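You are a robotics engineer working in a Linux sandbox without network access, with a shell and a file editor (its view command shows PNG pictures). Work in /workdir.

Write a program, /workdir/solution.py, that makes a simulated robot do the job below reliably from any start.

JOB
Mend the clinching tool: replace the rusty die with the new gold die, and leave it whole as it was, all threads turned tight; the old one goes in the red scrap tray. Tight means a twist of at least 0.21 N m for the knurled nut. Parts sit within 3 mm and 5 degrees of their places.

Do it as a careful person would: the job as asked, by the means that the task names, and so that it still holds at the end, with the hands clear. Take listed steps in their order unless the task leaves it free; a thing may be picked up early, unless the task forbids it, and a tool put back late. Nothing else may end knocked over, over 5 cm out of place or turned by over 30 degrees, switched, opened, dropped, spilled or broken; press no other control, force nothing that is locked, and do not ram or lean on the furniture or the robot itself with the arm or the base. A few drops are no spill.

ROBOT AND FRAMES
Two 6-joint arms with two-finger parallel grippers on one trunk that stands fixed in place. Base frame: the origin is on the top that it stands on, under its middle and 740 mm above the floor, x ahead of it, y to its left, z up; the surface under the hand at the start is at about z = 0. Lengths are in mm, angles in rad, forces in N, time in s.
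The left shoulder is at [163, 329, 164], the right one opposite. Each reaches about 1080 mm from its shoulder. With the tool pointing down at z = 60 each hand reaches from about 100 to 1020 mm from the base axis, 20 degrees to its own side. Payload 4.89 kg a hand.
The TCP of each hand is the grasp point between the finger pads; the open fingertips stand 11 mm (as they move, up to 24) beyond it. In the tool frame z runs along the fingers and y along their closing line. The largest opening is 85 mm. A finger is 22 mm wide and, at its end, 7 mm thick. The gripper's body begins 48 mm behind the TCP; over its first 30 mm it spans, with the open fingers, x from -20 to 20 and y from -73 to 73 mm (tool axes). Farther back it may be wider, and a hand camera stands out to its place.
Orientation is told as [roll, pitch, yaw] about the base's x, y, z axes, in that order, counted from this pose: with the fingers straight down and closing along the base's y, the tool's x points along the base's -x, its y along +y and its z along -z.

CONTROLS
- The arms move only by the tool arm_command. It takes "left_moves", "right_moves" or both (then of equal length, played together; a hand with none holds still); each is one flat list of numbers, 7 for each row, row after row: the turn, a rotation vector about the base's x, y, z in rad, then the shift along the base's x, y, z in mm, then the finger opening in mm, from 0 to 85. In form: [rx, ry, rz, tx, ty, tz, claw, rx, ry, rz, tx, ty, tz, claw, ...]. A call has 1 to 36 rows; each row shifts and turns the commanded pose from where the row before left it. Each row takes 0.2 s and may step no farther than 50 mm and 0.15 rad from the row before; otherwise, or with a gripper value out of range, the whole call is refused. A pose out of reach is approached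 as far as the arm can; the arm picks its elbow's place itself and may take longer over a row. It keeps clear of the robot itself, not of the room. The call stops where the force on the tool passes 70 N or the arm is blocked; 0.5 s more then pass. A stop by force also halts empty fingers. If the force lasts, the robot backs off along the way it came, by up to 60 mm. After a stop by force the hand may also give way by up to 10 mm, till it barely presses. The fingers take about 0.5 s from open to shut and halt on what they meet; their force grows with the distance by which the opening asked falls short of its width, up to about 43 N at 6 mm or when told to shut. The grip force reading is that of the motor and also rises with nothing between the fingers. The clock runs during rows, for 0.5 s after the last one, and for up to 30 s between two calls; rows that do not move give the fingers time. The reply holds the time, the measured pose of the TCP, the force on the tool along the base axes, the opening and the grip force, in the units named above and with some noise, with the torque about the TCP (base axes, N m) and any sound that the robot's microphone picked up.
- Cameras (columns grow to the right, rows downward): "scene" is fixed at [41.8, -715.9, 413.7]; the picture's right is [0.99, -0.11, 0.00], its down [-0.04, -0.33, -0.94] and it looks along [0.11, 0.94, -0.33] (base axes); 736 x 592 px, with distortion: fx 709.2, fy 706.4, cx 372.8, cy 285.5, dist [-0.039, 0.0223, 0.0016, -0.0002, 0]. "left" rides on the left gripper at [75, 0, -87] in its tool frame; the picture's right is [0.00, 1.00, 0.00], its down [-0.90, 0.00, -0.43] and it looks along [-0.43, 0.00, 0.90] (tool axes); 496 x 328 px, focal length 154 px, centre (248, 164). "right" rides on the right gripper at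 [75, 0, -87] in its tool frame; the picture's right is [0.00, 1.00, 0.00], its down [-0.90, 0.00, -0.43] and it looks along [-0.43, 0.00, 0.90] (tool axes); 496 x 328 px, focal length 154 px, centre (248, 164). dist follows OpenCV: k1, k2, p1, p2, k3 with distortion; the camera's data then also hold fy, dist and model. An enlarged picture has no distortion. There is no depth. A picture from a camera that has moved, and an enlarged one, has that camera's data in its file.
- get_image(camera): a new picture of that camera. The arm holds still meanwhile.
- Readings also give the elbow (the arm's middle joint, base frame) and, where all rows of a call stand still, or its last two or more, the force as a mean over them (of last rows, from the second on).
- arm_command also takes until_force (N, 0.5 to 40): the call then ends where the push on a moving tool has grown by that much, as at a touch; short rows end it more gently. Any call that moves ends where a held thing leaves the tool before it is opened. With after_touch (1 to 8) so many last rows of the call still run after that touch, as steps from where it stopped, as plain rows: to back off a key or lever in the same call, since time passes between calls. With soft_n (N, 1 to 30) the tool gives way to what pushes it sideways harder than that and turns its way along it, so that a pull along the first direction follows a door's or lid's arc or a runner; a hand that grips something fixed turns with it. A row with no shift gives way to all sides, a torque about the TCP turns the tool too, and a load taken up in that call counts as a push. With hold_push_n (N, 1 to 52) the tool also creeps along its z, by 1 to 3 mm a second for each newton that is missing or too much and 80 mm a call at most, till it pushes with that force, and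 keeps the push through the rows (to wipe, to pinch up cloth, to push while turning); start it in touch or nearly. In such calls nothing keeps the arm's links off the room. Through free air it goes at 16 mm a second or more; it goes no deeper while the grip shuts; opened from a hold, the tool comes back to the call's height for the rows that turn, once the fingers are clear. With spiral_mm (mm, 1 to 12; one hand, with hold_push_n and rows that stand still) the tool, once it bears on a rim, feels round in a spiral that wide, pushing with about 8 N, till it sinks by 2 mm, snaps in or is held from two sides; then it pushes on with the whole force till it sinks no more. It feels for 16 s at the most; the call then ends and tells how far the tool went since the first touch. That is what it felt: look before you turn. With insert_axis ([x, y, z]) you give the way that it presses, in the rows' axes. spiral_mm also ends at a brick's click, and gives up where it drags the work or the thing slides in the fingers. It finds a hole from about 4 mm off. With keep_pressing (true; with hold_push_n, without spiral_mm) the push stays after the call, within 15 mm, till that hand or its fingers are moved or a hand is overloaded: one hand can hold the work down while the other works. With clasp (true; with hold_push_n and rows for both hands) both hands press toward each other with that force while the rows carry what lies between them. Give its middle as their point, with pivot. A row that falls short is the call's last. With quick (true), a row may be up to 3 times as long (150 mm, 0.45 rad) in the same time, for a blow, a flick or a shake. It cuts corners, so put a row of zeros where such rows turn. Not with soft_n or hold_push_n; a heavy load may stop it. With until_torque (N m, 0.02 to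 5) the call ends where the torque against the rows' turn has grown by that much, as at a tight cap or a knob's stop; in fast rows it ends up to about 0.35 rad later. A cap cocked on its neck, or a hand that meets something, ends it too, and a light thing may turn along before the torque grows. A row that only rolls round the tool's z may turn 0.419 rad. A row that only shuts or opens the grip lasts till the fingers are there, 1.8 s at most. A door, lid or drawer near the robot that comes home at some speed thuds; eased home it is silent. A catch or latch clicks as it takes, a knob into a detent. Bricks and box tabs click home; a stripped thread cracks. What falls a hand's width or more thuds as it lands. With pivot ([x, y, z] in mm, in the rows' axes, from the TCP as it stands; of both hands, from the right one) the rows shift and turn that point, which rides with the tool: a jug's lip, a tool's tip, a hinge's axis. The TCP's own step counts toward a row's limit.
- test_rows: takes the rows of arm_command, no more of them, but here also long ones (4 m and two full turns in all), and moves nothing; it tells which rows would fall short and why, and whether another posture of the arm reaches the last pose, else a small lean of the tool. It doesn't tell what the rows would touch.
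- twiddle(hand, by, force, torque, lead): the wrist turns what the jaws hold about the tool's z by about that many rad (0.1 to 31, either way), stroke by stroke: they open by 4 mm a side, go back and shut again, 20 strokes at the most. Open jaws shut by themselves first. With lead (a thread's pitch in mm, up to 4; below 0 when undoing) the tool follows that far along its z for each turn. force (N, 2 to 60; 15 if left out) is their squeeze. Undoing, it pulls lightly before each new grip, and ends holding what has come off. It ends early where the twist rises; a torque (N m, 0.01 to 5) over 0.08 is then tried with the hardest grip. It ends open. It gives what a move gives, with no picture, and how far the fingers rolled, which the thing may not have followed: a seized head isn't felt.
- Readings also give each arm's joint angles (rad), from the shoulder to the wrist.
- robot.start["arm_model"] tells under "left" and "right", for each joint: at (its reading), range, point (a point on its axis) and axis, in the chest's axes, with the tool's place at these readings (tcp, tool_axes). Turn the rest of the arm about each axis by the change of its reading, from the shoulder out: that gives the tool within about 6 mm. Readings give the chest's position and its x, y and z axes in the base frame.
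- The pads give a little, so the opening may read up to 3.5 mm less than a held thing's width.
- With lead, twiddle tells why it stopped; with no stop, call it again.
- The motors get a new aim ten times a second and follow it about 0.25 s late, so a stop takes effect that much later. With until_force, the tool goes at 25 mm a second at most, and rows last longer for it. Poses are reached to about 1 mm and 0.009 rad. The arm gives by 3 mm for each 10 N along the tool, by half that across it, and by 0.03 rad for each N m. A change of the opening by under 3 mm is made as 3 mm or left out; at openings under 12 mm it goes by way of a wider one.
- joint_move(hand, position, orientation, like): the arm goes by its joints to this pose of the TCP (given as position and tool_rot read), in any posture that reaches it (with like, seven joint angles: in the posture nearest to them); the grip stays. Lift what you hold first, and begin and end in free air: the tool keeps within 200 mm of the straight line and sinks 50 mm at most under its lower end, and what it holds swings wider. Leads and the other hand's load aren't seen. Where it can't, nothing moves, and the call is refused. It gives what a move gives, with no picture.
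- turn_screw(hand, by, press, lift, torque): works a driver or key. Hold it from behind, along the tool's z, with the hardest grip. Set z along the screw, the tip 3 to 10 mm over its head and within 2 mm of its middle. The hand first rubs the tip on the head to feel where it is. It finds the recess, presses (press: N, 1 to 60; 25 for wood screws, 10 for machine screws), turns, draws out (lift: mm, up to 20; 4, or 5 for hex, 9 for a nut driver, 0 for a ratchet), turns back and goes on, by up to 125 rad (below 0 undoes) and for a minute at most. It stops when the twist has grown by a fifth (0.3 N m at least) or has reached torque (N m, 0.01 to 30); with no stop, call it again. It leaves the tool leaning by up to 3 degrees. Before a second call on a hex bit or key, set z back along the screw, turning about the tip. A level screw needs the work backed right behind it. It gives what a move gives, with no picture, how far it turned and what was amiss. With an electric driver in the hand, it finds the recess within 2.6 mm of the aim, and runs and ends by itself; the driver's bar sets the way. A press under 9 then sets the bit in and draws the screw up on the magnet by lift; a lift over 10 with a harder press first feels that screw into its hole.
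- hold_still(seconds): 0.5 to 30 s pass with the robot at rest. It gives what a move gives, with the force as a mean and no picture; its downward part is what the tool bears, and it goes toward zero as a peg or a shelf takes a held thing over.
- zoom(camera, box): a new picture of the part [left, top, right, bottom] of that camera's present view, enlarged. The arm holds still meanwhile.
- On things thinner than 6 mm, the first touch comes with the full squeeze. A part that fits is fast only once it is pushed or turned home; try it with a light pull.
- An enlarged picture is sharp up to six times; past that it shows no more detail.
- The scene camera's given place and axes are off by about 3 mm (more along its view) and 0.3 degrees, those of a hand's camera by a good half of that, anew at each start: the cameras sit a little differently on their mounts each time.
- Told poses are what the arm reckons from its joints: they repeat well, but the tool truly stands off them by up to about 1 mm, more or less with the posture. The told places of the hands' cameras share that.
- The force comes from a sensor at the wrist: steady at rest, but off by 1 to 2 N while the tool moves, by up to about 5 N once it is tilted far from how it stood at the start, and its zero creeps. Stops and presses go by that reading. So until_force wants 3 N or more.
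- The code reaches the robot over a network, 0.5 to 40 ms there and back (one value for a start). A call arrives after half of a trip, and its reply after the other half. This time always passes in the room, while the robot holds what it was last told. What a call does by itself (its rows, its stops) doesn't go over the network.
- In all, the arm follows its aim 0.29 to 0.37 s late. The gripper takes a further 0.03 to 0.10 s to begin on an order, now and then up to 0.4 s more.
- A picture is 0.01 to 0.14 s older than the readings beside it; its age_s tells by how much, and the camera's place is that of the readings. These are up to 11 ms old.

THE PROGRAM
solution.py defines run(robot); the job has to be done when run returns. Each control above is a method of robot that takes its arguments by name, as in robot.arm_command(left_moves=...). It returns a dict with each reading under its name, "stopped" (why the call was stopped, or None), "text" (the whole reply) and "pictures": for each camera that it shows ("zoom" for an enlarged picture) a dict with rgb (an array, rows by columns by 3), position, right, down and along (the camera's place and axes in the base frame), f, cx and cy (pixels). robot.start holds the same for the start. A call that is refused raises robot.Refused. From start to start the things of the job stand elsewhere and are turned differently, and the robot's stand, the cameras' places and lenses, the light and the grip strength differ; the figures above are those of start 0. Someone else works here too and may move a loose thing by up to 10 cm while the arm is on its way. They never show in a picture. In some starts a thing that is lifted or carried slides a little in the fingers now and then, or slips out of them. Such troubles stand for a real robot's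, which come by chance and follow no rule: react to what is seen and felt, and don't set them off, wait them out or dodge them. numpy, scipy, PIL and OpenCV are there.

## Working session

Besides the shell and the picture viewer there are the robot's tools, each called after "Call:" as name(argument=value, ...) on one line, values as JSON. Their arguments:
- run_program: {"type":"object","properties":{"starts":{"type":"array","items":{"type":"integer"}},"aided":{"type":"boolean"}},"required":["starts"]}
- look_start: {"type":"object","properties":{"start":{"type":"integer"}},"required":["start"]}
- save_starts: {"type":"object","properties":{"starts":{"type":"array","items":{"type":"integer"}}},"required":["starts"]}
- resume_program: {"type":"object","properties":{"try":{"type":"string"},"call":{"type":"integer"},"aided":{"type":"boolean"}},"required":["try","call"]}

Start 0 reads:
t: 0.0
left_position: [382.4, 582.7, 339.7]
left_tool_rot: [0.0, 0.0, 0.0]
left_wrist_force: [0.0, 0.0, 0.0]
left_torque: [0.0, 0.0, 0.0]
left_width: 85.2
left_gripper_force: 0.0
left_joint angles: [-0.846, -0.375, 0.0, 1.888, 1.515, 1.571, -0.846]
left_elbow: [-37.9, 299.0, 559.1]
right_position: [383.4, 63.1, 280.8]
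right_tool_rot: [0.002, -0.001, 0.0]
right_wrist_force: [0.0, 0.0, 0.0]
right_torque: [0.0, 0.0, 0.0]
right_width: 85.2
right_gripper_force: 0.1
right_joint angles: [0.749, 0.185, 0.0, 1.538, 1.724, 1.571, 0.749]
right_elbow: [112.1, -362.0, 582.2]
chest position: [0.1, 0.2, 164.0]
chest axes: [[1.0, 0.0, 0.0], [0.0, 1.0, 0.0], [0.0, 0.0, 1.0]]
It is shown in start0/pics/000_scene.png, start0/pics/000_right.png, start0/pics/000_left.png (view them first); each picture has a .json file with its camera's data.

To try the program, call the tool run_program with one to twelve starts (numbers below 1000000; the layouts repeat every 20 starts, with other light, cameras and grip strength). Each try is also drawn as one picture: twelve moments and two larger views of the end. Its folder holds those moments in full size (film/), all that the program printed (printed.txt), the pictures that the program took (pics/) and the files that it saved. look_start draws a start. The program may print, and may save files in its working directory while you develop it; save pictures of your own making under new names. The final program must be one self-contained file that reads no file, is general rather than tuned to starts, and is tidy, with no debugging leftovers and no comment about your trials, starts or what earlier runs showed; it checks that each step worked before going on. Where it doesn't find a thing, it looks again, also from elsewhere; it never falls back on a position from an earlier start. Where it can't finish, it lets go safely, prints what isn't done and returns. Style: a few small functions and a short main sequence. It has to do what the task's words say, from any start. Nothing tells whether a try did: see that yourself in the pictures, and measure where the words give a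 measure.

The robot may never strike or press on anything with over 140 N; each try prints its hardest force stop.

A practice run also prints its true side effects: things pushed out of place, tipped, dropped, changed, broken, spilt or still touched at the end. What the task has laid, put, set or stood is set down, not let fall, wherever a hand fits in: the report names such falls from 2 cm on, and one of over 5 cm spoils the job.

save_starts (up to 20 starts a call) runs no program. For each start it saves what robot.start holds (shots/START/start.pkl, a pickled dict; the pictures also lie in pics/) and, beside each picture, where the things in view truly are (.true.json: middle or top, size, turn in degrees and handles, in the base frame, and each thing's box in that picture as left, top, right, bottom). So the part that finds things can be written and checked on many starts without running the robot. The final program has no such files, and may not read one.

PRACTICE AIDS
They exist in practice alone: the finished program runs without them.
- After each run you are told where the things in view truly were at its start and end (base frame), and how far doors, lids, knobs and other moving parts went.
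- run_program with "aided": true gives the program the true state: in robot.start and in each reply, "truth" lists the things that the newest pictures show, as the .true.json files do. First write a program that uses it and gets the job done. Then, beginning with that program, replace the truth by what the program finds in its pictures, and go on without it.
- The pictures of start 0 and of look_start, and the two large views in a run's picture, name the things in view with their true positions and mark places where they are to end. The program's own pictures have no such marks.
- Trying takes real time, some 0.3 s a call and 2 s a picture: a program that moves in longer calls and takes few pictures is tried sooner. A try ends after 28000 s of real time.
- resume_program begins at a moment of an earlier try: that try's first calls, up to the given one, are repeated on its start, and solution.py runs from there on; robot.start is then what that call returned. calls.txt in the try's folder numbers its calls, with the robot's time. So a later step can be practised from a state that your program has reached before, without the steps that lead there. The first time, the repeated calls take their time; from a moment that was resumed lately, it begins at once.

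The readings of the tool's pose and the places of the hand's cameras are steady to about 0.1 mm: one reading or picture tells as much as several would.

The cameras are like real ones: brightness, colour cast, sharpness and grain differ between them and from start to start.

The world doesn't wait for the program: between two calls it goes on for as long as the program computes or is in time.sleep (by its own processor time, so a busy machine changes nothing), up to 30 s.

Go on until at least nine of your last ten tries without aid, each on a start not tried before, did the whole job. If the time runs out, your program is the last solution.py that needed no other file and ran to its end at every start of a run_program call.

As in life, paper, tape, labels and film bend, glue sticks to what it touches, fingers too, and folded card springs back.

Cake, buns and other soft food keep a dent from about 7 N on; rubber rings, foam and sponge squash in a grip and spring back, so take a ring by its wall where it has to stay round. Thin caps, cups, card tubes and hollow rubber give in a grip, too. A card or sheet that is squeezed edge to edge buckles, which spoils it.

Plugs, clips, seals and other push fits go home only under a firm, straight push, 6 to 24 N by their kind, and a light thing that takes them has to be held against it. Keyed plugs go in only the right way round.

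```bash
cd /workdir; ls -laR . | head -50; for f in start0/pics/*.json; do echo $f; cat $f; echo; done; nproc; free -g; python3 -c "import cv2, scipy, numpy; print(cv2.__version__, scipy.__version__, numpy.__version__)"; pip list 2>/dev/null
```

```text
.:
total 16
drwxr-xr-x  4 agent agent 4096 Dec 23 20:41 .
drwxr-xr-x 22 root  root  4096 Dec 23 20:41 ..
drwxr-xr-x  2 agent agent 4096 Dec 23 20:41 pics
drwxr-xr-x  3 agent agent 4096 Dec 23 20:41 start0

./pics:
total 8
drwxr-xr-x 2 agent agent 4096 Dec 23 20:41 .
drwxr-xr-x 4 agent agent 4096 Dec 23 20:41 ..

./start0:
total 12
drwxr-xr-x 3 agent agent 4096 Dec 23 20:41 .
drwxr-xr-x 4 agent agent 4096 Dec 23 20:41 ..
drwxr-xr-x 2 agent agent 4096 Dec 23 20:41 pics

./start0/pics:
total 1064
drwxr-xr-x 2 agent agent   4096 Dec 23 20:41 .
drwxr-xr-x 3 agent agent   4096 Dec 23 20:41 ..
-rw-r--r-- 1 agent agent    191 Jan  1  1970 000_left.json
-rw-r--r-- 1 agent agent 229527 Jan  1  1970 000_left.png
-rw-r--r-- 1 agent agent    193 Jan  1  1970 000_right.json
-rw-r--r-- 1 agent agent 259086 Jan  1  1970 000_right.png
-rw-r--r-- 1 agent agent    273 Jan  1  1970 000_scene.json
-rw-r--r-- 1 agent agent 572870 Jan  1  1970 000_scene.png
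start0/pics/000_left.json
{"position": [307.0, 582.2, 426.5], "right": [0.0016, 1.0, -0.0009], "down": [0.902, -0.001, 0.4316], "along": [0.4316, -0.0016, -0.902], "f": 153.5, "cx": 248.0, "cy": 164.0, "age_s": 0.039}
start0/pics/000_right.json
{"position": [307.8, 63.1, 368.4], "right": [0.0009, 1.0, -0.0001], "down": [0.9015, -0.0008, 0.4326], "along": [0.4326, -0.0004, -0.9015], "f": 153.5, "cx": 248.0, "cy": 164.0, "age_s": 0.024}
start0/pics/000_scene.json
{"position": [41.8, -715.9, 413.7], "right": [0.9937, -0.1119, 0.0], "down": [-0.0374, -0.3324, -0.9424], "along": [0.1055, 0.9365, -0.3345], "f": 709.2, "cx": 372.8, "cy": 285.5, "fy": 706.4, "dist": [-0.039, 0.0223, 0.0016, -0.0002, 0], "model": "radial", "age_s": 0.049}
2
               total        used        free      shared  buff/cache   available
Mem:               3           0           3           0           0           3
Swap:              0           0           0
4.12.0 1.16.1 2.3.5
```

View /workdir/start0/pics/000_scene.png

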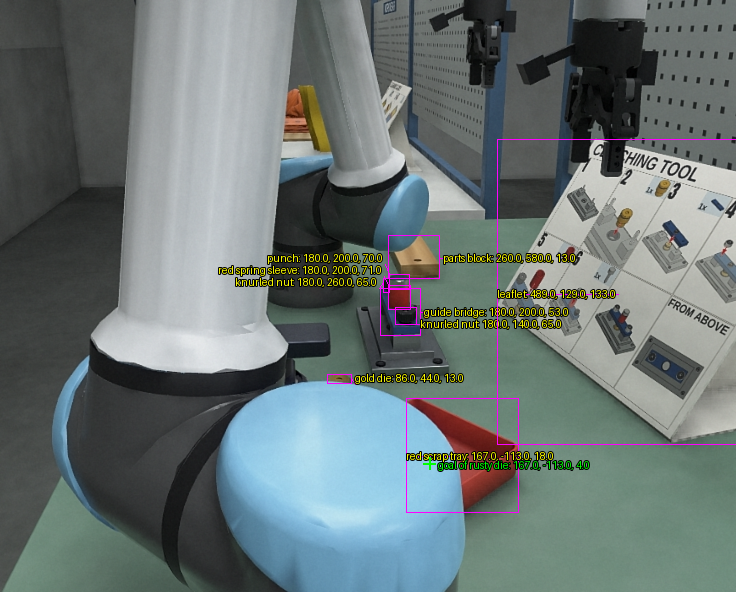

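View /workdir/start0/pics/000_right.png

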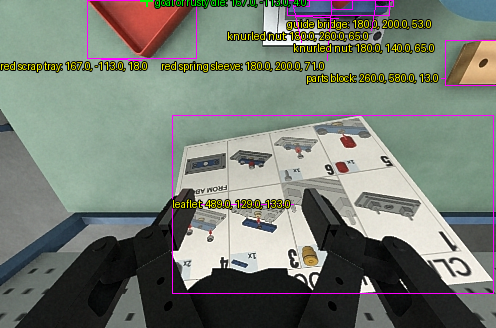

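View /workdir/start0/pics/000_left.png

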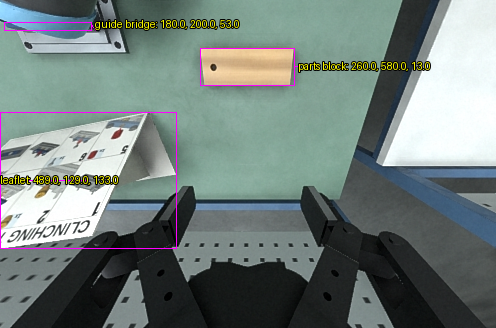

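Call:
save_starts(starts=[0,1,2,3,4,5,6,7,8,9,10,11,12,13,14,15,16,17,18,19])

```text
shots/0: start.pkl, pics/000_scene.true.json, pics/000_right.true.json, pics/000_left.true.json
shots/1: start.pkl, pics/000_scene.true.json, pics/000_right.true.json, pics/000_left.true.json
shots/2: start.pkl, pics/000_scene.true.json, pics/000_right.true.json, pics/000_left.true.json
shots/3: start.pkl, pics/000_scene.true.json, pics/000_right.true.json, pics/000_left.true.json
shots/4: start.pkl, pics/000_scene.true.json, pics/000_right.true.json, pics/000_left.true.json
shots/5: start.pkl, pics/000_scene.true.json, pics/000_right.true.json, pics/000_left.true.json
shots/6: start.pkl, pics/000_scene.true.json, pics/000_right.true.json, pics/000_left.true.json
shots/7: start.pkl, pics/000_scene.true.json, pics/000_right.true.json, pics/000_left.true.json
shots/8: start.pkl, pics/000_scene.true.json, pics/000_right.true.json, pics/000_left.true.json
shots/9: start.pkl, pics/000_scene.true.json, pics/000_right.true.json, pics/000_left.true.json
shots/10: start.pkl, pics/000_scene.true.json, pics/000_right.true.json, pics/000_left.true.json
shots/11: start.pkl, pics/000_scene.true.json, pics/000_right.true.json, pics/000_left.true.json
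shots/12: start.pkl, pics/000_scene.true.json, pics/000_right.true.json, pics/000_left.true.json
shots/13: start.pkl, pics/000_scene.true.json, pics/000_right.true.json, pics/000_left.true.json
shots/14: start.pkl, pics/000_scene.true.json, pics/000_right.true.json, pics/000_left.true.json
shots/15: start.pkl, pics/000_scene.true.json, pics/000_right.true.json, pics/000_left.true.json
shots/16: start.pkl, pics/000_scene.true.json, pics/000_right.true.json, pics/000_left.true.json
shots/17: start.pkl, pics/000_scene.true.json, pics/000_right.true.json, pics/000_left.true.json
shots/18: start.pkl, pics/000_scene.true.json, pics/000_right.true.json, pics/000_left.true.json
shots/19: start.pkl, pics/000_scene.true.json, pics/000_right.true.json, pics/000_left.true.json
```

Call:
look_start(start=1)

```text
t: 0.0
left_position: [624.3, 347.8, 355.2]
left_tool_rot: [0.0, 0.0, 0.0]
left_wrist_force: [0.0, 0.0, 0.0]
left_torque: [0.0, 0.0, 0.0]
left_width: 85.1
left_gripper_force: 0.1
left_joint angles: [-0.11, 0.145, 0.0, 1.395, 1.538, 1.571, -0.11]
left_elbow: [121.2, 419.9, 585.0]
right_position: [544.4, -137.6, 315.4]
right_tool_rot: [0.002, -0.002, -0.004]
right_wrist_force: [0.0, 0.0, 0.0]
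right_torque: [0.0, 0.0, 0.0]
right_width: 85.1
right_gripper_force: 0.1
right_joint angles: [0.286, 0.124, 0.0, 1.518, 1.646, 1.571, 0.29]
right_elbow: [109.0, -398.1, 586.0]
chest position: [0.0, -0.1, 164.1]
chest axes: [[1.0, 0.0, 0.0], [0.0, 1.0, 0.0], [0.0, 0.0, 1.0]]
pictures: runs/002_start1/pics/000_scene.png, runs/002_start1/pics/000_right.png, runs/002_start1/pics/000_left.png
```

```bash
cd /workdir; cat shots/0/pics/000_scene.true.json; echo; cat shots/0/pics/000_right.true.json; echo; python3 -c "
import pickle
d=pickle.load(open('shots/0/start.pkl','rb'))
for k,v in d.items():
    if k=='pictures':
        for c,p in v.items(): print(c,{a:(b.shape if a=='rgb' else b) for a,b in p.items()})
    else: print(k,repr(v))
"
```

```text
{"time_s": 0.0, "things": [{"name": "gold die", "centre": [86.0, 44.0, 13.0], "size": [28.0, 28.0, 26.0], "yaw": -21.0, "tilt": 0, "foot_top_z": [0.0, 26.0], "box": [327, 374, 351, 383]}, {"name": "guide bridge", "centre": [180.0, 200.0, 53.0], "size": [150.0, 36.0, 17.0], "yaw": -90.0, "tilt": 0, "foot_top_z": [44.0, 61.0], "box": [380, 288, 420, 335]}, {"name": "red spring sleeve", "centre": [180.0, 200.0, 71.0], "size": [30.0, 29.0, 30.0], "yaw": -90.0, "tilt": 0, "foot_top_z": [56.0, 86.0], "box": [388, 285, 410, 309]}, {"name": "punch", "centre": [180.0, 200.0, 70.0], "size": [28.0, 28.0, 56.0], "yaw": -90.0, "tilt": 0, "foot_top_z": [43.0, 98.0], "box": [389, 274, 409, 289]}, {"name": "knurled nut", "centre": [180.0, 260.0, 65.0], "size": [28.0, 28.0, 17.0], "yaw": -90.0, "tilt": 0, "foot_top_z": [56.0, 73.0], "box": [383, 278, 389, 292]}, {"name": "knurled nut", "centre": [180.0, 140.0, 65.0], "size": [28.0, 28.0, 17.0], "yaw": -90.0, "tilt": 0, "foot_top_z": [56.0, 73.0], "box": [395, 307, 416, 324]}, {"name": "red scrap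 tray", "top": [167.0, -113.0, 4.0], "size": [134.0, 104.0], "yaw": -52.0}, {"name": "leaflet", "centre": [489.0, 129.0, 133.0], "size": [420.0, 193.0, 265.0], "yaw": -80.0, "tilt": 0, "foot_top_z": [0.0, 265.0], "box": [497, 139, 760, 444]}, {"name": "parts block", "centre": [260.0, 580.0, 13.0], "size": [200.0, 70.0, 26.0], "yaw": -90.0, "tilt": 0, "foot_top_z": [0.0, 26.0], "box": [388, 235, 439, 278]}, {"name": "red scrap tray", "centre": [167.0, -113.0, 18.0], "size": [140.0, 110.0, 35.0], "yaw": -52.0, "tilt": 0, "foot_top_z": [0.0, 35.0], "box": [406, 398, 518, 512]}]}
{"time_s": 0.0, "things": [{"name": "gold die", "centre": [86.0, 44.0, 13.0], "size": [28.0, 28.0, 26.0], "yaw": -21.0, "tilt": 0, "foot_top_z": [0.0, 26.0]}, {"name": "guide bridge", "centre": [180.0, 200.0, 53.0], "size": [150.0, 36.0, 17.0], "yaw": -90.0, "tilt": 0, "foot_top_z": [44.0, 61.0], "box": [287, 0, 389, 15]}, {"name": "red spring sleeve", "centre": [180.0, 200.0, 71.0], "size": [30.0, 29.0, 30.0], "yaw": -90.0, "tilt": 0, "foot_top_z": [56.0, 86.0], "box": [331, 0, 352, 9]}, {"name": "punch", "centre": [180.0, 200.0, 70.0], "size": [28.0, 28.0, 56.0], "yaw": -90.0, "tilt": 0, "foot_top_z": [43.0, 98.0]}, {"name": "knurled nut", "centre": [180.0, 260.0, 65.0], "size": [28.0, 28.0, 17.0], "yaw": -90.0, "tilt": 0, "foot_top_z": [56.0, 73.0], "box": [375, 0, 393, 6]}, {"name": "knurled nut", "centre": [180.0, 140.0, 65.0], "size": [28.0, 28.0, 17.0], "yaw": -90.0, "tilt": 0, "foot_top_z": [56.0, 73.0], "box": [293, 0, 309, 6]}, {"name": "red scrap tray", "top": [167.0, -113.0, 4.0], "size": [134.0, 104.0], "yaw": -52.0}, {"name": "leaflet", "centre": [489.0, 129.0, 133.0], "size": [420.0, 193.0, 265.0], "yaw": -80.0, "tilt": 0, "foot_top_z": [0.0, 265.0], "box": [172, 115, 493, 293]}, {"name":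 "parts block", "centre": [260.0, 580.0, 13.0], "size": [200.0, 70.0, 26.0], "yaw": -90.0, "tilt": 0, "foot_top_z": [0.0, 26.0], "box": [445, 40, 496, 85]}, {"name": "red scrap tray", "centre": [167.0, -113.0, 18.0], "size": [140.0, 110.0, 35.0], "yaw": -52.0, "tilt": 0, "foot_top_z": [0.0, 35.0], "box": [87, 0, 196, 58]}]}
stopped None
text 't: 0.0\nleft_position: [382.4, 582.7, 339.7]\nleft_tool_rot: [0.0, 0.0, 0.0]\nleft_wrist_force: [0.0, 0.0, 0.0]\nleft_torque: [0.0, 0.0, 0.0]\nleft_width: 85.2\nleft_gripper_force: 0.0\nleft_joint angles: [-0.846, -0.375, 0.0, 1.888, 1.515, 1.571, -0.846]\nleft_elbow: [-37.9, 299.0, 559.1]\nright_position: [383.4, 63.1, 280.8]\nright_tool_rot: [0.002, -0.001, 0.0]\nright_wrist_force: [0.0, 0.0, 0.0]\nright_torque: [0.0, 0.0, 0.0]\nright_width: 85.2\nright_gripper_force: 0.1\nright_joint angles: [0.749, 0.185, 0.0, 1.538, 1.724, 1.571, 0.749]\nright_elbow: [112.1, -362.0, 582.2]\nchest position: [0.1, 0.2, 164.0]\nchest axes: [[1.0, 0.0, 0.0], [0.0, 1.0, 0.0], [0.0, 0.0, 1.0]]'
t 0.0
left_position [382.4, 582.7, 339.7]
left_tool_rot [0.0, 0.0, 0.0]
left_wrist_force [0.0, 0.0, 0.0]
left_torque [0.0, 0.0, 0.0]
left_width 85.2
left_gripper_force 0.0
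left_joint angles [-0.846, -0.375, 0.0, 1.888, 1.515, 1.571, -0.846]
left_elbow [-37.9, 299.0, 559.1]
right_position [383.4, 63.1, 280.8]
right_tool_rot [0.002, -0.001, 0.0]
right_wrist_force [0.0, 0.0, 0.0]
right_torque [0.0, 0.0, 0.0]
right_width 85.2
right_gripper_force 0.1
right_joint angles [0.749, 0.185, 0.0, 1.538, 1.724, 1.571, 0.749]
right_elbow [112.1, -362.0, 582.2]
chest position [0.1, 0.2, 164.0]
chest axes [[1.0, 0.0, 0.0], [0.0, 1.0, 0.0], [0.0, 0.0, 1.0]]
scene {'position': array([  41.8, -715.9,  413.7]), 'right': array([ 0.9937, -0.1119,  0.    ]), 'down': array([-0.0374, -0.3324, -0.9424]), 'along': array([ 0.1055,  0.9365, -0.3345]), 'f': 709.2, 'cx': 372.8, 'cy': 285.5, 'fy': 706.4, 'dist': array([-0.039 ,  0.0223,  0.0016, -0.0002,  0.    ]), 'model': 'radial', 'age_s': 0.049, 'rgb': (592, 736, 3)}
right {'position': array([307.8,  63.1, 368.4]), 'right': array([ 9.e-04,  1.e+00, -1.e-04]), 'down': array([ 9.015e-01, -8.000e-04,  4.326e-01]), 'along': array([ 4.326e-01, -4.000e-04, -9.015e-01]), 'f': 153.5, 'cx': 248.0, 'cy': 164.0, 'age_s': 0.024, 'rgb': (328, 496, 3)}
left {'position': array([307. , 582.2, 426.5]), 'right': array([ 1.6e-03,  1.0e+00, -9.0e-04]), 'down': array([ 0.902 , -0.001 ,  0.4316]), 'along': array([ 0.4316, -0.0016, -0.902 ]), 'f': 153.5, 'cx': 248.0, 'cy': 164.0, 'age_s': 0.039, 'rgb': (328, 496, 3)}
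arm_model {'left': {'at': [-0.84683, -0.37507, 0.0, 1.88914, 1.51425, 1.5708, -0.84701], 'range': [[-2.96706, 2.96706], [-1.65806, 1.95477], [0.0, 0.0], [0.03491, 2.86234], [-1.15192, 4.76475], [-2.96706, 2.96706], [-3.05433, 3.05433]], 'point': [[60.0, 420.0, 0.0], [163.4, 328.6, 0.0], [163.4, 328.6, 0.0], [-37.9, 298.7, 395.5], [221.3, 591.9, 417.7], [316.5, 507.8, 417.7], [382.7, 582.8, 317.7]], 'axis': [[0.0, 0.0, -1.0], [-0.7492, 0.6623, 0.0], [0.0, 0.0, 0.0], [-0.7492, 0.6623, 0.0], [0.7492, -0.6623, 0.0], [0.6623, 0.7492, 0.0002], [-0.0001, -0.0002, 1.0]], 'slides': [False, False, False, False, False, False, False], 'tcp': [382.7, 582.8, 175.7], 'tool_axes': [[-1.0, 0.0, -0.0001], [0.0, 1.0, 0.0002], [0.0001, 0.0002, -1.0]]}, 'right': {'at': [0.74857, 0.18431, 0.0, 1.53781, 1.72386, 1.57062, 0.74787], 'range': [[-2.96706, 2.96706], [-1.65806, 1.95477], [0.0, 0.0], [0.03491, 2.86234], [-1.15192, 4.76475], [-2.96706, 2.96706], [-3.05433, 3.05433]], 'point': [[60.0, -420.0, 0.0], [-33.9, -318.9, 0.0], [-33.9, -318.9, 0.0], [112.3, -361.8, 417.8], [396.3, -98.1, 358.7], [309.8, -5.1, 358.7], [383.2, 63.1, 258.9]], 'axis': [[0.0, 0.0, 1.0], [-0.6805, 0.7327, 0.0], [0.0, 0.0, 0.0], [-0.6805, 0.7327, 0.0], [0.6805, -0.7327, 0.0], [-0.7327, -0.6805, -0.0016], [0.0011, 0.0012, -1.0]], 'slides': [False, False, False, False, False, False, False], 'tcp': [383.4, 63.3, 116.8], 'tool_axes': [[-1.0, -0.0006, -0.0011], [-0.0006, 1.0, 0.0012], [0.0011, 0.0012, -1.0]]}}
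```

View /workdir/runs/002_start1/pics/000_scene.png

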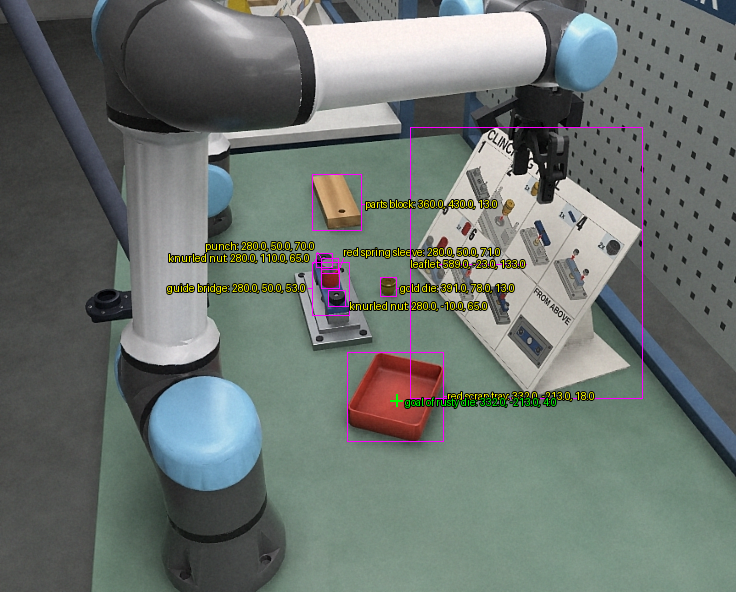

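```bash
cd /workdir; cat > tab.py <<'E'
import json,pickle,numpy as np
for s in range(20):
    th={}
    for c in ('scene','left','right'):
        for t in json.load(open(f'shots/{s}/pics/000_{c}.true.json'))['things']:
            if 'centre' in t: th[(t['name'],tuple(t['centre']))]=t
    d=pickle.load(open(f'shots/{s}/start.pkl','rb'))
    print('---',s,'L',d['left_position'],'R',d['right_position'],'cam',d['pictures']['scene']['position'], 'chest',d['chest position'], d['arm_model']['left']['point'][0],d['arm_model']['right']['point'][0])
    for (n,c),t in th.items(): print('   ',n,c,t['size'],t['yaw'],t['tilt'])
E
python3 tab.py
python3 -c "
from PIL import Image
import pickle
ims=[Image.fromarray(pickle.load(open(f'shots/{s}/start.pkl','rb'))['pictures']['scene']['rgb']) for s in range(20)]
for k in range(2):
    W=Image.new('RGB',(4*490,3*394))
    for i,im in enumerate(ims[k*10:k*10+10]): W.paste(im.resize((490,394)),((i%4)*490,(i//4)*394))
    W.save(f'pics/scenes{k}.png')
"
```

```text
--- 0 L [382.4, 582.7, 339.7] R [383.4, 63.1, 280.8] cam [  41.8 -715.9  413.7] chest [0.1, 0.2, 164.0] [60.0, 420.0, 0.0] [60.0, -420.0, 0.0]
    gold die (86.0, 44.0, 13.0) [28.0, 28.0, 26.0] -21.0 0
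    guide bridge (180.0, 200.0, 53.0) [150.0, 36.0, 17.0] -90.0 0
    red spring sleeve (180.0, 200.0, 71.0) [30.0, 29.0, 30.0] -90.0 0
    punch (180.0, 200.0, 70.0) [28.0, 28.0, 56.0] -90.0 0
    knurled nut (180.0, 260.0, 65.0) [28.0, 28.0, 17.0] -90.0 0
    knurled nut (180.0, 140.0, 65.0) [28.0, 28.0, 17.0] -90.0 0
    leaflet (489.0, 129.0, 133.0) [420.0, 193.0, 265.0] -80.0 0
    parts block (260.0, 580.0, 13.0) [200.0, 70.0, 26.0] -90.0 0
    red scrap tray (167.0, -113.0, 18.0) [140.0, 110.0, 35.0] -52.0 0
--- 1 L [624.3, 347.8, 355.2] R [544.4, -137.6, 315.4] cam [   96.6 -1056.6   810.4] chest [0.0, -0.1, 164.1] [60.0, 420.0, 0.0] [60.0, -420.0, 0.0]
    gold die (391.0, 78.0, 13.0) [28.0, 28.0, 26.0] -149.0 0
    guide bridge (280.0, 50.0, 53.0) [150.0, 36.0, 17.0] -90.0 0
    red spring sleeve (280.0, 50.0, 71.0) [30.0, 29.0, 30.0] -90.0 0
    punch (280.0, 50.0, 70.0) [28.0, 28.0, 56.0] -90.0 0
    knurled nut (280.0, 110.0, 65.0) [28.0, 28.0, 17.0] -90.0 0
    knurled nut (280.0, -10.0, 65.0) [28.0, 28.0, 17.0] -90.0 0
    leaflet (589.0, -23.0, 133.0) [420.0, 193.0, 265.0] -80.0 0
    red scrap tray (332.0, -213.0, 18.0) [140.0, 110.0, 35.0] -122.0 0
    parts block (360.0, 430.0, 13.0) [200.0, 70.0, 26.0] -90.0 0
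--- 2 L [531.0, 179.3, 315.4] R [525.4, -195.6, 331.0] cam [ -90.6   59.6 1020.3] chest [0.2, -0.1, 163.9] [60.0, 420.0, 0.0] [60.0, -420.0, 0.0]
    gold die (176.0, 104.0, 13.0) [28.0, 28.0, 26.0] -127.0 0
    guide bridge (280.0, 50.0, 53.0) [150.0, 36.0, 17.0] -90.0 0
    red spring sleeve (280.0, 50.0, 71.0) [30.0, 29.0, 30.0] -90.0 0
    punch (280.0, 50.0, 70.0) [28.0, 28.0, 56.0] -90.0 0
    knurled nut (280.0, 110.0, 65.0) [28.0, 28.0, 17.0] -90.0 0
    knurled nut (280.0, -10.0, 65.0) [28.0, 28.0, 17.0] -90.0 0
    leaflet (483.0, 50.0, 133.0) [420.0, 193.0, 265.0] -87.0 0
    red scrap tray (418.0, -339.0, 18.0) [140.0, 110.0, 35.0] -53.0 0
    parts block (360.0, 430.0, 13.0) [200.0, 70.0, 26.0] -90.0 0
--- 3 L [533.3, 402.9, 360.3] R [551.2, -104.0, 292.8] cam [  7.8 854.5 650.6] chest [0.1, 0.0, 164.2] [60.0, 420.0, 0.0] [60.0, -420.0, 0.0]
    guide bridge (280.0, 100.0, 53.0) [150.0, 36.0, 17.0] -90.0 0
    red spring sleeve (280.0, 100.0, 71.0) [30.0, 29.0, 30.0] -90.0 0
    punch (280.0, 100.0, 70.0) [28.0, 28.0, 56.0] -90.0 0
    knurled nut (280.0, 160.0, 65.0) [28.0, 28.0, 17.0] -90.0 0
    knurled nut (280.0, 40.0, 65.0) [28.0, 28.0, 17.0] -90.0 0
    leaflet (540.0, 62.0, 133.0) [420.0, 193.0, 265.0] -104.0 0
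    parts block (360.0, 480.0, 13.0) [200.0, 70.0, 26.0] -90.0 0
    red scrap tray (260.0, -182.0, 18.0) [140.0, 110.0, 35.0] -97.0 0
--- 4 L [616.2, 250.8, 338.5] R [516.6, -220.0, 347.8] cam [ -26.1 -136.6 1090.9] chest [-0.0, 0.0, 164.0] [60.0, 420.0, 0.0] [60.0, -420.0, 0.0]
    gold die (198.0, 280.0, 13.0) [28.0, 28.0, 26.0] 21.0 0
    guide bridge (280.0, 0.0, 53.0) [150.0, 36.0, 17.0] -90.0 0
    red spring sleeve (280.0, 0.0, 71.0) [30.0, 29.0, 30.0] -90.0 0
    punch (280.0, 0.0, 70.0) [28.0, 28.0, 56.0] -90.0 0
    knurled nut (280.0, 60.0, 65.0) [28.0, 28.0, 17.0] -90.0 0
    knurled nut (280.0, -60.0, 65.0) [28.0, 28.0, 17.0] -90.0 0
    leaflet (575.0, -41.0, 133.0) [420.0, 193.0, 265.0] -101.0 0
    red scrap tray (285.0, -351.0, 18.0) [140.0, 110.0, 35.0] -91.0 0
    parts block (360.0, 380.0, 13.0) [200.0, 70.0, 26.0] -90.0 0
--- 5 L [455.3, 437.7, 353.3] R [387.0, 27.7, 371.7] cam [-199.  -522.7 1224.1] chest [0.2, 0.1, 163.9] [60.0, 420.0, 0.0] [60.0, -420.0, 0.0]
    gold die (365.0, 273.0, 13.0) [28.0, 28.0, 26.0] -151.0 0
    guide bridge (280.0, 150.0, 53.0) [150.0, 36.0, 17.0] -90.0 0
    red spring sleeve (280.0, 150.0, 71.0) [30.0, 29.0, 30.0] -90.0 0
    punch (280.0, 150.0, 70.0) [28.0, 28.0, 56.0] -90.0 0
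    knurled nut (280.0, 210.0, 65.0) [28.0, 28.0, 17.0] -90.0 0
    knurled nut (280.0, 90.0, 65.0) [28.0, 28.0, 17.0] -90.0 0
    leaflet (518.0, 129.0, 133.0) [420.0, 193.0, 265.0] -89.0 0
    parts block (360.0, 530.0, 13.0) [200.0, 70.0, 26.0] -90.0 0
--- 6 L [448.5, 461.5, 291.9] R [475.0, 13.1, 299.2] cam [ -23.5 -311.1  900.1] chest [0.2, -0.2, 164.1] [60.0, 420.0, 0.0] [60.0, -420.0, 0.0]
    gold die (421.0, 174.0, 13.0) [28.0, 28.0, 26.0] -71.0 0
    guide bridge (280.0, 150.0, 53.0) [150.0, 36.0, 17.0] -90.0 0
    red spring sleeve (280.0, 150.0, 71.0) [30.0, 29.0, 30.0] -90.0 0
    punch (280.0, 150.0, 70.0) [28.0, 28.0, 56.0] -90.0 0
    knurled nut (280.0, 210.0, 65.0) [28.0, 28.0, 17.0] -90.0 0
    knurled nut (280.0, 90.0, 65.0) [28.0, 28.0, 17.0] -90.0 0
    leaflet (570.0, 28.0, 133.0) [420.0, 193.0, 265.0] -87.0 0
    parts block (360.0, 530.0, 13.0) [200.0, 70.0, 26.0] -90.0 0
    red scrap tray (297.0, -169.0, 18.0) [140.0, 110.0, 35.0] -103.0 0
--- 7 L [409.7, 534.6, 382.8] R [560.9, -6.5, 315.9] cam [   1.7  -21.  1051.9] chest [-0.1, 0.1, 164.2] [60.0, 420.0, 0.0] [60.0, -420.0, 0.0]
    gold die (308.0, 302.0, 13.0) [28.0, 28.0, 26.0] -117.0 0
    guide bridge (230.0, 150.0, 53.0) [150.0, 36.0, 17.0] -90.0 0
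    red spring sleeve (230.0, 150.0, 71.0) [30.0, 29.0, 30.0] -90.0 0
    punch (230.0, 150.0, 70.0) [28.0, 28.0, 56.0] -90.0 0
    knurled nut (230.0, 210.0, 65.0) [28.0, 28.0, 17.0] -90.0 0
    knurled nut (230.0, 90.0, 65.0) [28.0, 28.0, 17.0] -90.0 0
    leaflet (530.0, 225.0, 133.0) [420.0, 193.0, 265.0] -78.0 0
    parts block (310.0, 530.0, 13.0) [200.0, 70.0, 26.0] -90.0 0
    red scrap tray (329.0, -191.0, 18.0) [140.0, 110.0, 35.0] -81.0 0
--- 8 L [457.1, 493.3, 369.3] R [559.6, -27.5, 316.9] cam [  175.1 -1081.1   444.3] chest [-0.1, 0.1, 164.1] [60.0, 420.0, 0.0] [60.0, -420.0, 0.0]
    gold die (219.0, 260.0, 13.0) [28.0, 28.0, 26.0] 77.0 0
    guide bridge (280.0, 100.0, 53.0) [150.0, 36.0, 17.0] -90.0 0
    red spring sleeve (280.0, 100.0, 71.0) [30.0, 29.0, 30.0] -90.0 0
    punch (280.0, 100.0, 70.0) [28.0, 28.0, 56.0] -90.0 0
    knurled nut (280.0, 160.0, 65.0) [28.0, 28.0, 17.0] -90.0 0
    knurled nut (280.0, 40.0, 65.0) [28.0, 28.0, 17.0] -90.0 0
    leaflet (561.0, 209.0, 133.0) [420.0, 193.0, 265.0] -78.0 0
    parts block (360.0, 480.0, 13.0) [200.0, 70.0, 26.0] -90.0 0
    red scrap tray (276.0, -143.0, 18.0) [140.0, 110.0, 35.0] -53.0 0
--- 9 L [458.6, 497.0, 322.4] R [561.1, -3.8, 308.1] cam [ -95.9   85.8 1071. ] chest [-0.0, -0.1, 163.9] [60.0, 420.0, 0.0] [60.0, -420.0, 0.0]
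    guide bridge (230.0, 100.0, 53.0) [150.0, 36.0, 17.0] -90.0 0
    red spring sleeve (230.0, 100.0, 71.0) [30.0, 29.0, 30.0] -90.0 0
    punch (230.0, 100.0, 70.0) [28.0, 28.0, 56.0] -90.0 0
    knurled nut (230.0, 160.0, 65.0) [28.0, 28.0, 17.0] -90.0 0
    knurled nut (230.0, 40.0, 65.0) [28.0, 28.0, 17.0] -90.0 0
    leaflet (454.0, 65.0, 133.0) [420.0, 193.0, 265.0] -85.0 0
    parts block (310.0, 480.0, 13.0) [200.0, 70.0, 26.0] -90.0 0
--- 10 L [388.4, 479.5, 292.6] R [513.2, -281.9, 293.1] cam [-431.5 -565.1  661.2] chest [0.0, -0.1, 164.0] [60.0, 420.0, 0.0] [60.0, -420.0, 0.0]
    gold die (15.0, 276.0, 13.0) [28.0, 28.0, 26.0] -108.0 0
    guide bridge (180.0, 100.0, 53.0) [150.0, 36.0, 17.0] -90.0 0
    red spring sleeve (180.0, 100.0, 71.0) [30.0, 29.0, 30.0] -90.0 0
    punch (180.0, 100.0, 70.0) [28.0, 28.0, 56.0] -90.0 0
    knurled nut (180.0, 160.0, 65.0) [28.0, 28.0, 17.0] -90.0 0
    knurled nut (180.0, 40.0, 65.0) [28.0, 28.0, 17.0] -90.0 0
    rusty die (180.0, 100.0, 27.0) [28.0, 28.0, 26.0] -90.0 0
    parts block (260.0, 480.0, 13.0) [200.0, 70.0, 26.0] -90.0 0
    leaflet (375.0, 109.0, 133.0) [420.0, 193.0, 265.0] -88.0 0
--- 11 L [464.3, 315.2, 380.3] R [559.0, -45.0, 283.1] cam [-102.4   16.4 1039.7] chest [-0.0, 0.0, 164.1] [60.0, 420.0, 0.0] [60.0, -420.0, 0.0]
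    gold die (144.0, 238.0, 13.0) [28.0, 28.0, 26.0] -143.0 0
    guide bridge (230.0, 100.0, 53.0) [150.0, 36.0, 17.0] -90.0 0
    red spring sleeve (230.0, 100.0, 71.0) [30.0, 29.0, 30.0] -90.0 0
    punch (230.0, 100.0, 70.0) [28.0, 28.0, 56.0] -90.0 0
    knurled nut (230.0, 160.0, 65.0) [28.0, 28.0, 17.0] -90.0 0
    knurled nut (230.0, 40.0, 65.0) [28.0, 28.0, 17.0] -90.0 0
    leaflet (433.0, 108.0, 133.0) [420.0, 193.0, 265.0] -81.0 0
    parts block (310.0, 480.0, 13.0) [200.0, 70.0, 26.0] -90.0 0
--- 12 L [531.6, 585.1, 313.1] R [384.9, 49.1, 361.5] cam [ -82.1 -790.1  509.8] chest [0.0, 0.1, 163.8] [60.0, 420.0, 0.0] [60.0, -420.0, 0.0]
    gold die (262.0, 165.0, 13.0) [28.0, 28.0, 26.0] -153.0 0
    guide bridge (180.0, 150.0, 53.0) [150.0, 36.0, 17.0] -90.0 0
    red spring sleeve (180.0, 150.0, 71.0) [30.0, 29.0, 30.0] -90.0 0
    punch (180.0, 150.0, 70.0) [28.0, 28.0, 56.0] -90.0 0
    knurled nut (180.0, 210.0, 65.0) [28.0, 28.0, 17.0] -90.0 0
    knurled nut (180.0, 90.0, 65.0) [28.0, 28.0, 17.0] -90.0 0
    rusty die (180.0, 150.0, 27.0) [28.0, 28.0, 26.0] -90.0 0
    leaflet (487.0, 115.0, 133.0) [420.0, 193.0, 265.0] -86.0 0
    parts block (260.0, 530.0, 13.0) [200.0, 70.0, 26.0] -90.0 0
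--- 13 L [552.1, 226.8, 333.4] R [560.4, -372.5, 332.9] cam [-260.1  284.1  849.4] chest [-0.1, 0.1, 164.0] [60.0, 420.0, 0.0] [60.0, -420.0, 0.0]
    gold die (201.0, 142.0, 13.0) [28.0, 28.0, 26.0] 90.0 0
    guide bridge (180.0, 0.0, 53.0) [150.0, 36.0, 17.0] -90.0 0
    red spring sleeve (180.0, 0.0, 71.0) [30.0, 29.0, 30.0] -90.0 0
    punch (180.0, 0.0, 70.0) [28.0, 28.0, 56.0] -90.0 0
    knurled nut (180.0, 60.0, 65.0) [28.0, 28.0, 17.0] -90.0 0
    knurled nut (180.0, -60.0, 65.0) [28.0, 28.0, 17.0] -90.0 0
    rusty die (180.0, 0.0, 27.0) [28.0, 28.0, 26.0] -90.0 0
    leaflet (457.0, 64.0, 133.0) [420.0, 193.0, 265.0] -77.0 0
    red scrap tray (283.0, -321.0, 18.0) [140.0, 110.0, 35.0] -64.0 0
--- 14 L [617.4, 338.8, 306.3] R [527.8, -189.3, 368.7] cam [ -94.8 -681.5  739.9] chest [-0.1, -0.1, 164.1] [60.0, 420.0, 0.0] [60.0, -420.0, 0.0]
    gold die (289.0, 242.0, 13.0) [28.0, 28.0, 26.0] -129.0 0
    guide bridge (280.0, 0.0, 53.0) [150.0, 36.0, 17.0] -90.0 0
    red spring sleeve (280.0, 0.0, 71.0) [30.0, 29.0, 30.0] -90.0 0
    punch (280.0, 0.0, 70.0) [28.0, 28.0, 56.0] -90.0 0
    knurled nut (280.0, 60.0, 65.0) [28.0, 28.0, 17.0] -90.0 0
    knurled nut (280.0, -60.0, 65.0) [28.0, 28.0, 17.0] -90.0 0
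    rusty die (280.0, 0.0, 27.0) [28.0, 28.0, 26.0] -90.0 0
    leaflet (538.0, -137.0, 133.0) [420.0, 193.0, 265.0] -91.0 0
    parts block (360.0, 380.0, 13.0) [200.0, 70.0, 26.0] -90.0 0
--- 15 L [636.2, 495.4, 281.3] R [555.9, -78.1, 315.7] cam [-340.3  601.9  851.4] chest [-0.1, -0.1, 164.0] [60.0, 420.0, 0.0] [60.0, -420.0, 0.0]
    gold die (109.0, 105.0, 13.0) [28.0, 28.0, 26.0] 163.0 0
    guide bridge (230.0, 100.0, 53.0) [150.0, 36.0, 17.0] -90.0 0
    red spring sleeve (230.0, 100.0, 71.0) [30.0, 29.0, 30.0] -90.0 0
    punch (230.0, 100.0, 70.0) [28.0, 28.0, 56.0] -90.0 0
    knurled nut (230.0, 40.0, 65.0) [28.0, 28.0, 17.0] -90.0 0
    rusty die (230.0, 100.0, 27.0) [28.0, 28.0, 26.0] -90.0 0
    leaflet (439.0, 134.0, 133.0) [420.0, 193.0, 265.0] -84.0 0
    parts block (310.0, 480.0, 13.0) [200.0, 70.0, 26.0] -90.0 0
--- 16 L [541.9, 573.9, 371.4] R [383.1, 63.1, 299.3] cam [-243.7 -133.8  975.9] chest [-0.0, -0.1, 164.2] [60.0, 420.0, 0.0] [60.0, -420.0, 0.0]
    gold die (222.0, 324.0, 13.0) [28.0, 28.0, 26.0] 35.0 0
    guide bridge (180.0, 150.0, 53.0) [150.0, 36.0, 17.0] -90.0 0
    red spring sleeve (180.0, 150.0, 71.0) [30.0, 29.0, 30.0] -90.0 0
    punch (180.0, 150.0, 70.0) [28.0, 28.0, 56.0] -90.0 0
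    knurled nut (180.0, 210.0, 65.0) [28.0, 28.0, 17.0] -90.0 0
    knurled nut (180.0, 90.0, 65.0) [28.0, 28.0, 17.0] -90.0 0
    rusty die (180.0, 150.0, 27.0) [28.0, 28.0, 26.0] -90.0 0
    leaflet (468.0, 184.0, 133.0) [420.0, 193.0, 265.0] -102.0 0
    red scrap tray (240.0, -129.0, 18.0) [140.0, 110.0, 35.0] -95.0 0
--- 17 L [533.3, 439.8, 361.8] R [555.8, -76.5, 331.2] cam [ -60.1   85.  1112.4] chest [-0.1, 0.2, 164.0] [60.0, 420.0, 0.0] [60.0, -420.0, 0.0]
    gold die (182.0, 241.0, 13.0) [28.0, 28.0, 26.0] -57.0 0
    guide bridge (280.0, 100.0, 53.0) [150.0, 36.0, 17.0] -90.0 0
    red spring sleeve (280.0, 100.0, 71.0) [30.0, 29.0, 30.0] -90.0 0
    punch (280.0, 100.0, 70.0) [28.0, 28.0, 56.0] -90.0 0
    knurled nut (280.0, 160.0, 65.0) [28.0, 28.0, 17.0] -90.0 0
    knurled nut (280.0, 40.0, 65.0) [28.0, 28.0, 17.0] -90.0 0
    leaflet (580.0, -11.0, 133.0) [420.0, 193.0, 265.0] -95.0 0
    parts block (360.0, 480.0, 13.0) [200.0, 70.0, 26.0] -90.0 0
--- 18 L [501.8, 250.4, 294.8] R [523.7, -199.6, 374.0] cam [  13.1 -996.9  917.3] chest [0.0, 0.0, 163.9] [60.0, 420.0, 0.0] [60.0, -420.0, 0.0]
    gold die (150.0, 268.0, 13.0) [28.0, 28.0, 26.0] 33.0 0
    guide bridge (280.0, 0.0, 53.0) [150.0, 36.0, 17.0] -90.0 0
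    red spring sleeve (280.0, 0.0, 71.0) [30.0, 29.0, 30.0] -90.0 0
    punch (280.0, 0.0, 70.0) [28.0, 28.0, 56.0] -90.0 0
    knurled nut (280.0, 60.0, 65.0) [28.0, 28.0, 17.0] -90.0 0
    knurled nut (280.0, -60.0, 65.0) [28.0, 28.0, 17.0] -90.0 0
    leaflet (568.0, -106.0, 133.0) [420.0, 193.0, 265.0] -86.0 0
    parts block (360.0, 380.0, 13.0) [200.0, 70.0, 26.0] -90.0 0
    red scrap tray (332.0, -264.0, 18.0) [140.0, 110.0, 35.0] -123.0 0
--- 19 L [528.9, 187.7, 274.6] R [516.3, -219.4, 357.4] cam [-101.7  -19.1  842.6] chest [0.1, -0.1, 163.8] [60.0, 420.0, 0.0] [60.0, -420.0, 0.0]
    gold die (192.0, 170.0, 13.0) [28.0, 28.0, 26.0] -16.0 0
    guide bridge (180.0, 0.0, 53.0) [150.0, 36.0, 17.0] -90.0 0
    red spring sleeve (180.0, 0.0, 71.0) [30.0, 29.0, 30.0] -90.0 0
    punch (180.0, 0.0, 70.0) [28.0, 28.0, 56.0] -90.0 0
    knurled nut (180.0, 60.0, 65.0) [28.0, 28.0, 17.0] -90.0 0
    knurled nut (180.0, -60.0, 65.0) [28.0, 28.0, 17.0] -90.0 0
    leaflet (399.0, 40.0, 133.0) [420.0, 193.0, 265.0] -98.0 0
    red scrap tray (378.0, -346.0, 18.0) [140.0, 110.0, 35.0] -105.0 0
    parts block (260.0, 380.0, 13.0) [200.0, 70.0, 26.0] -90.0 0
```

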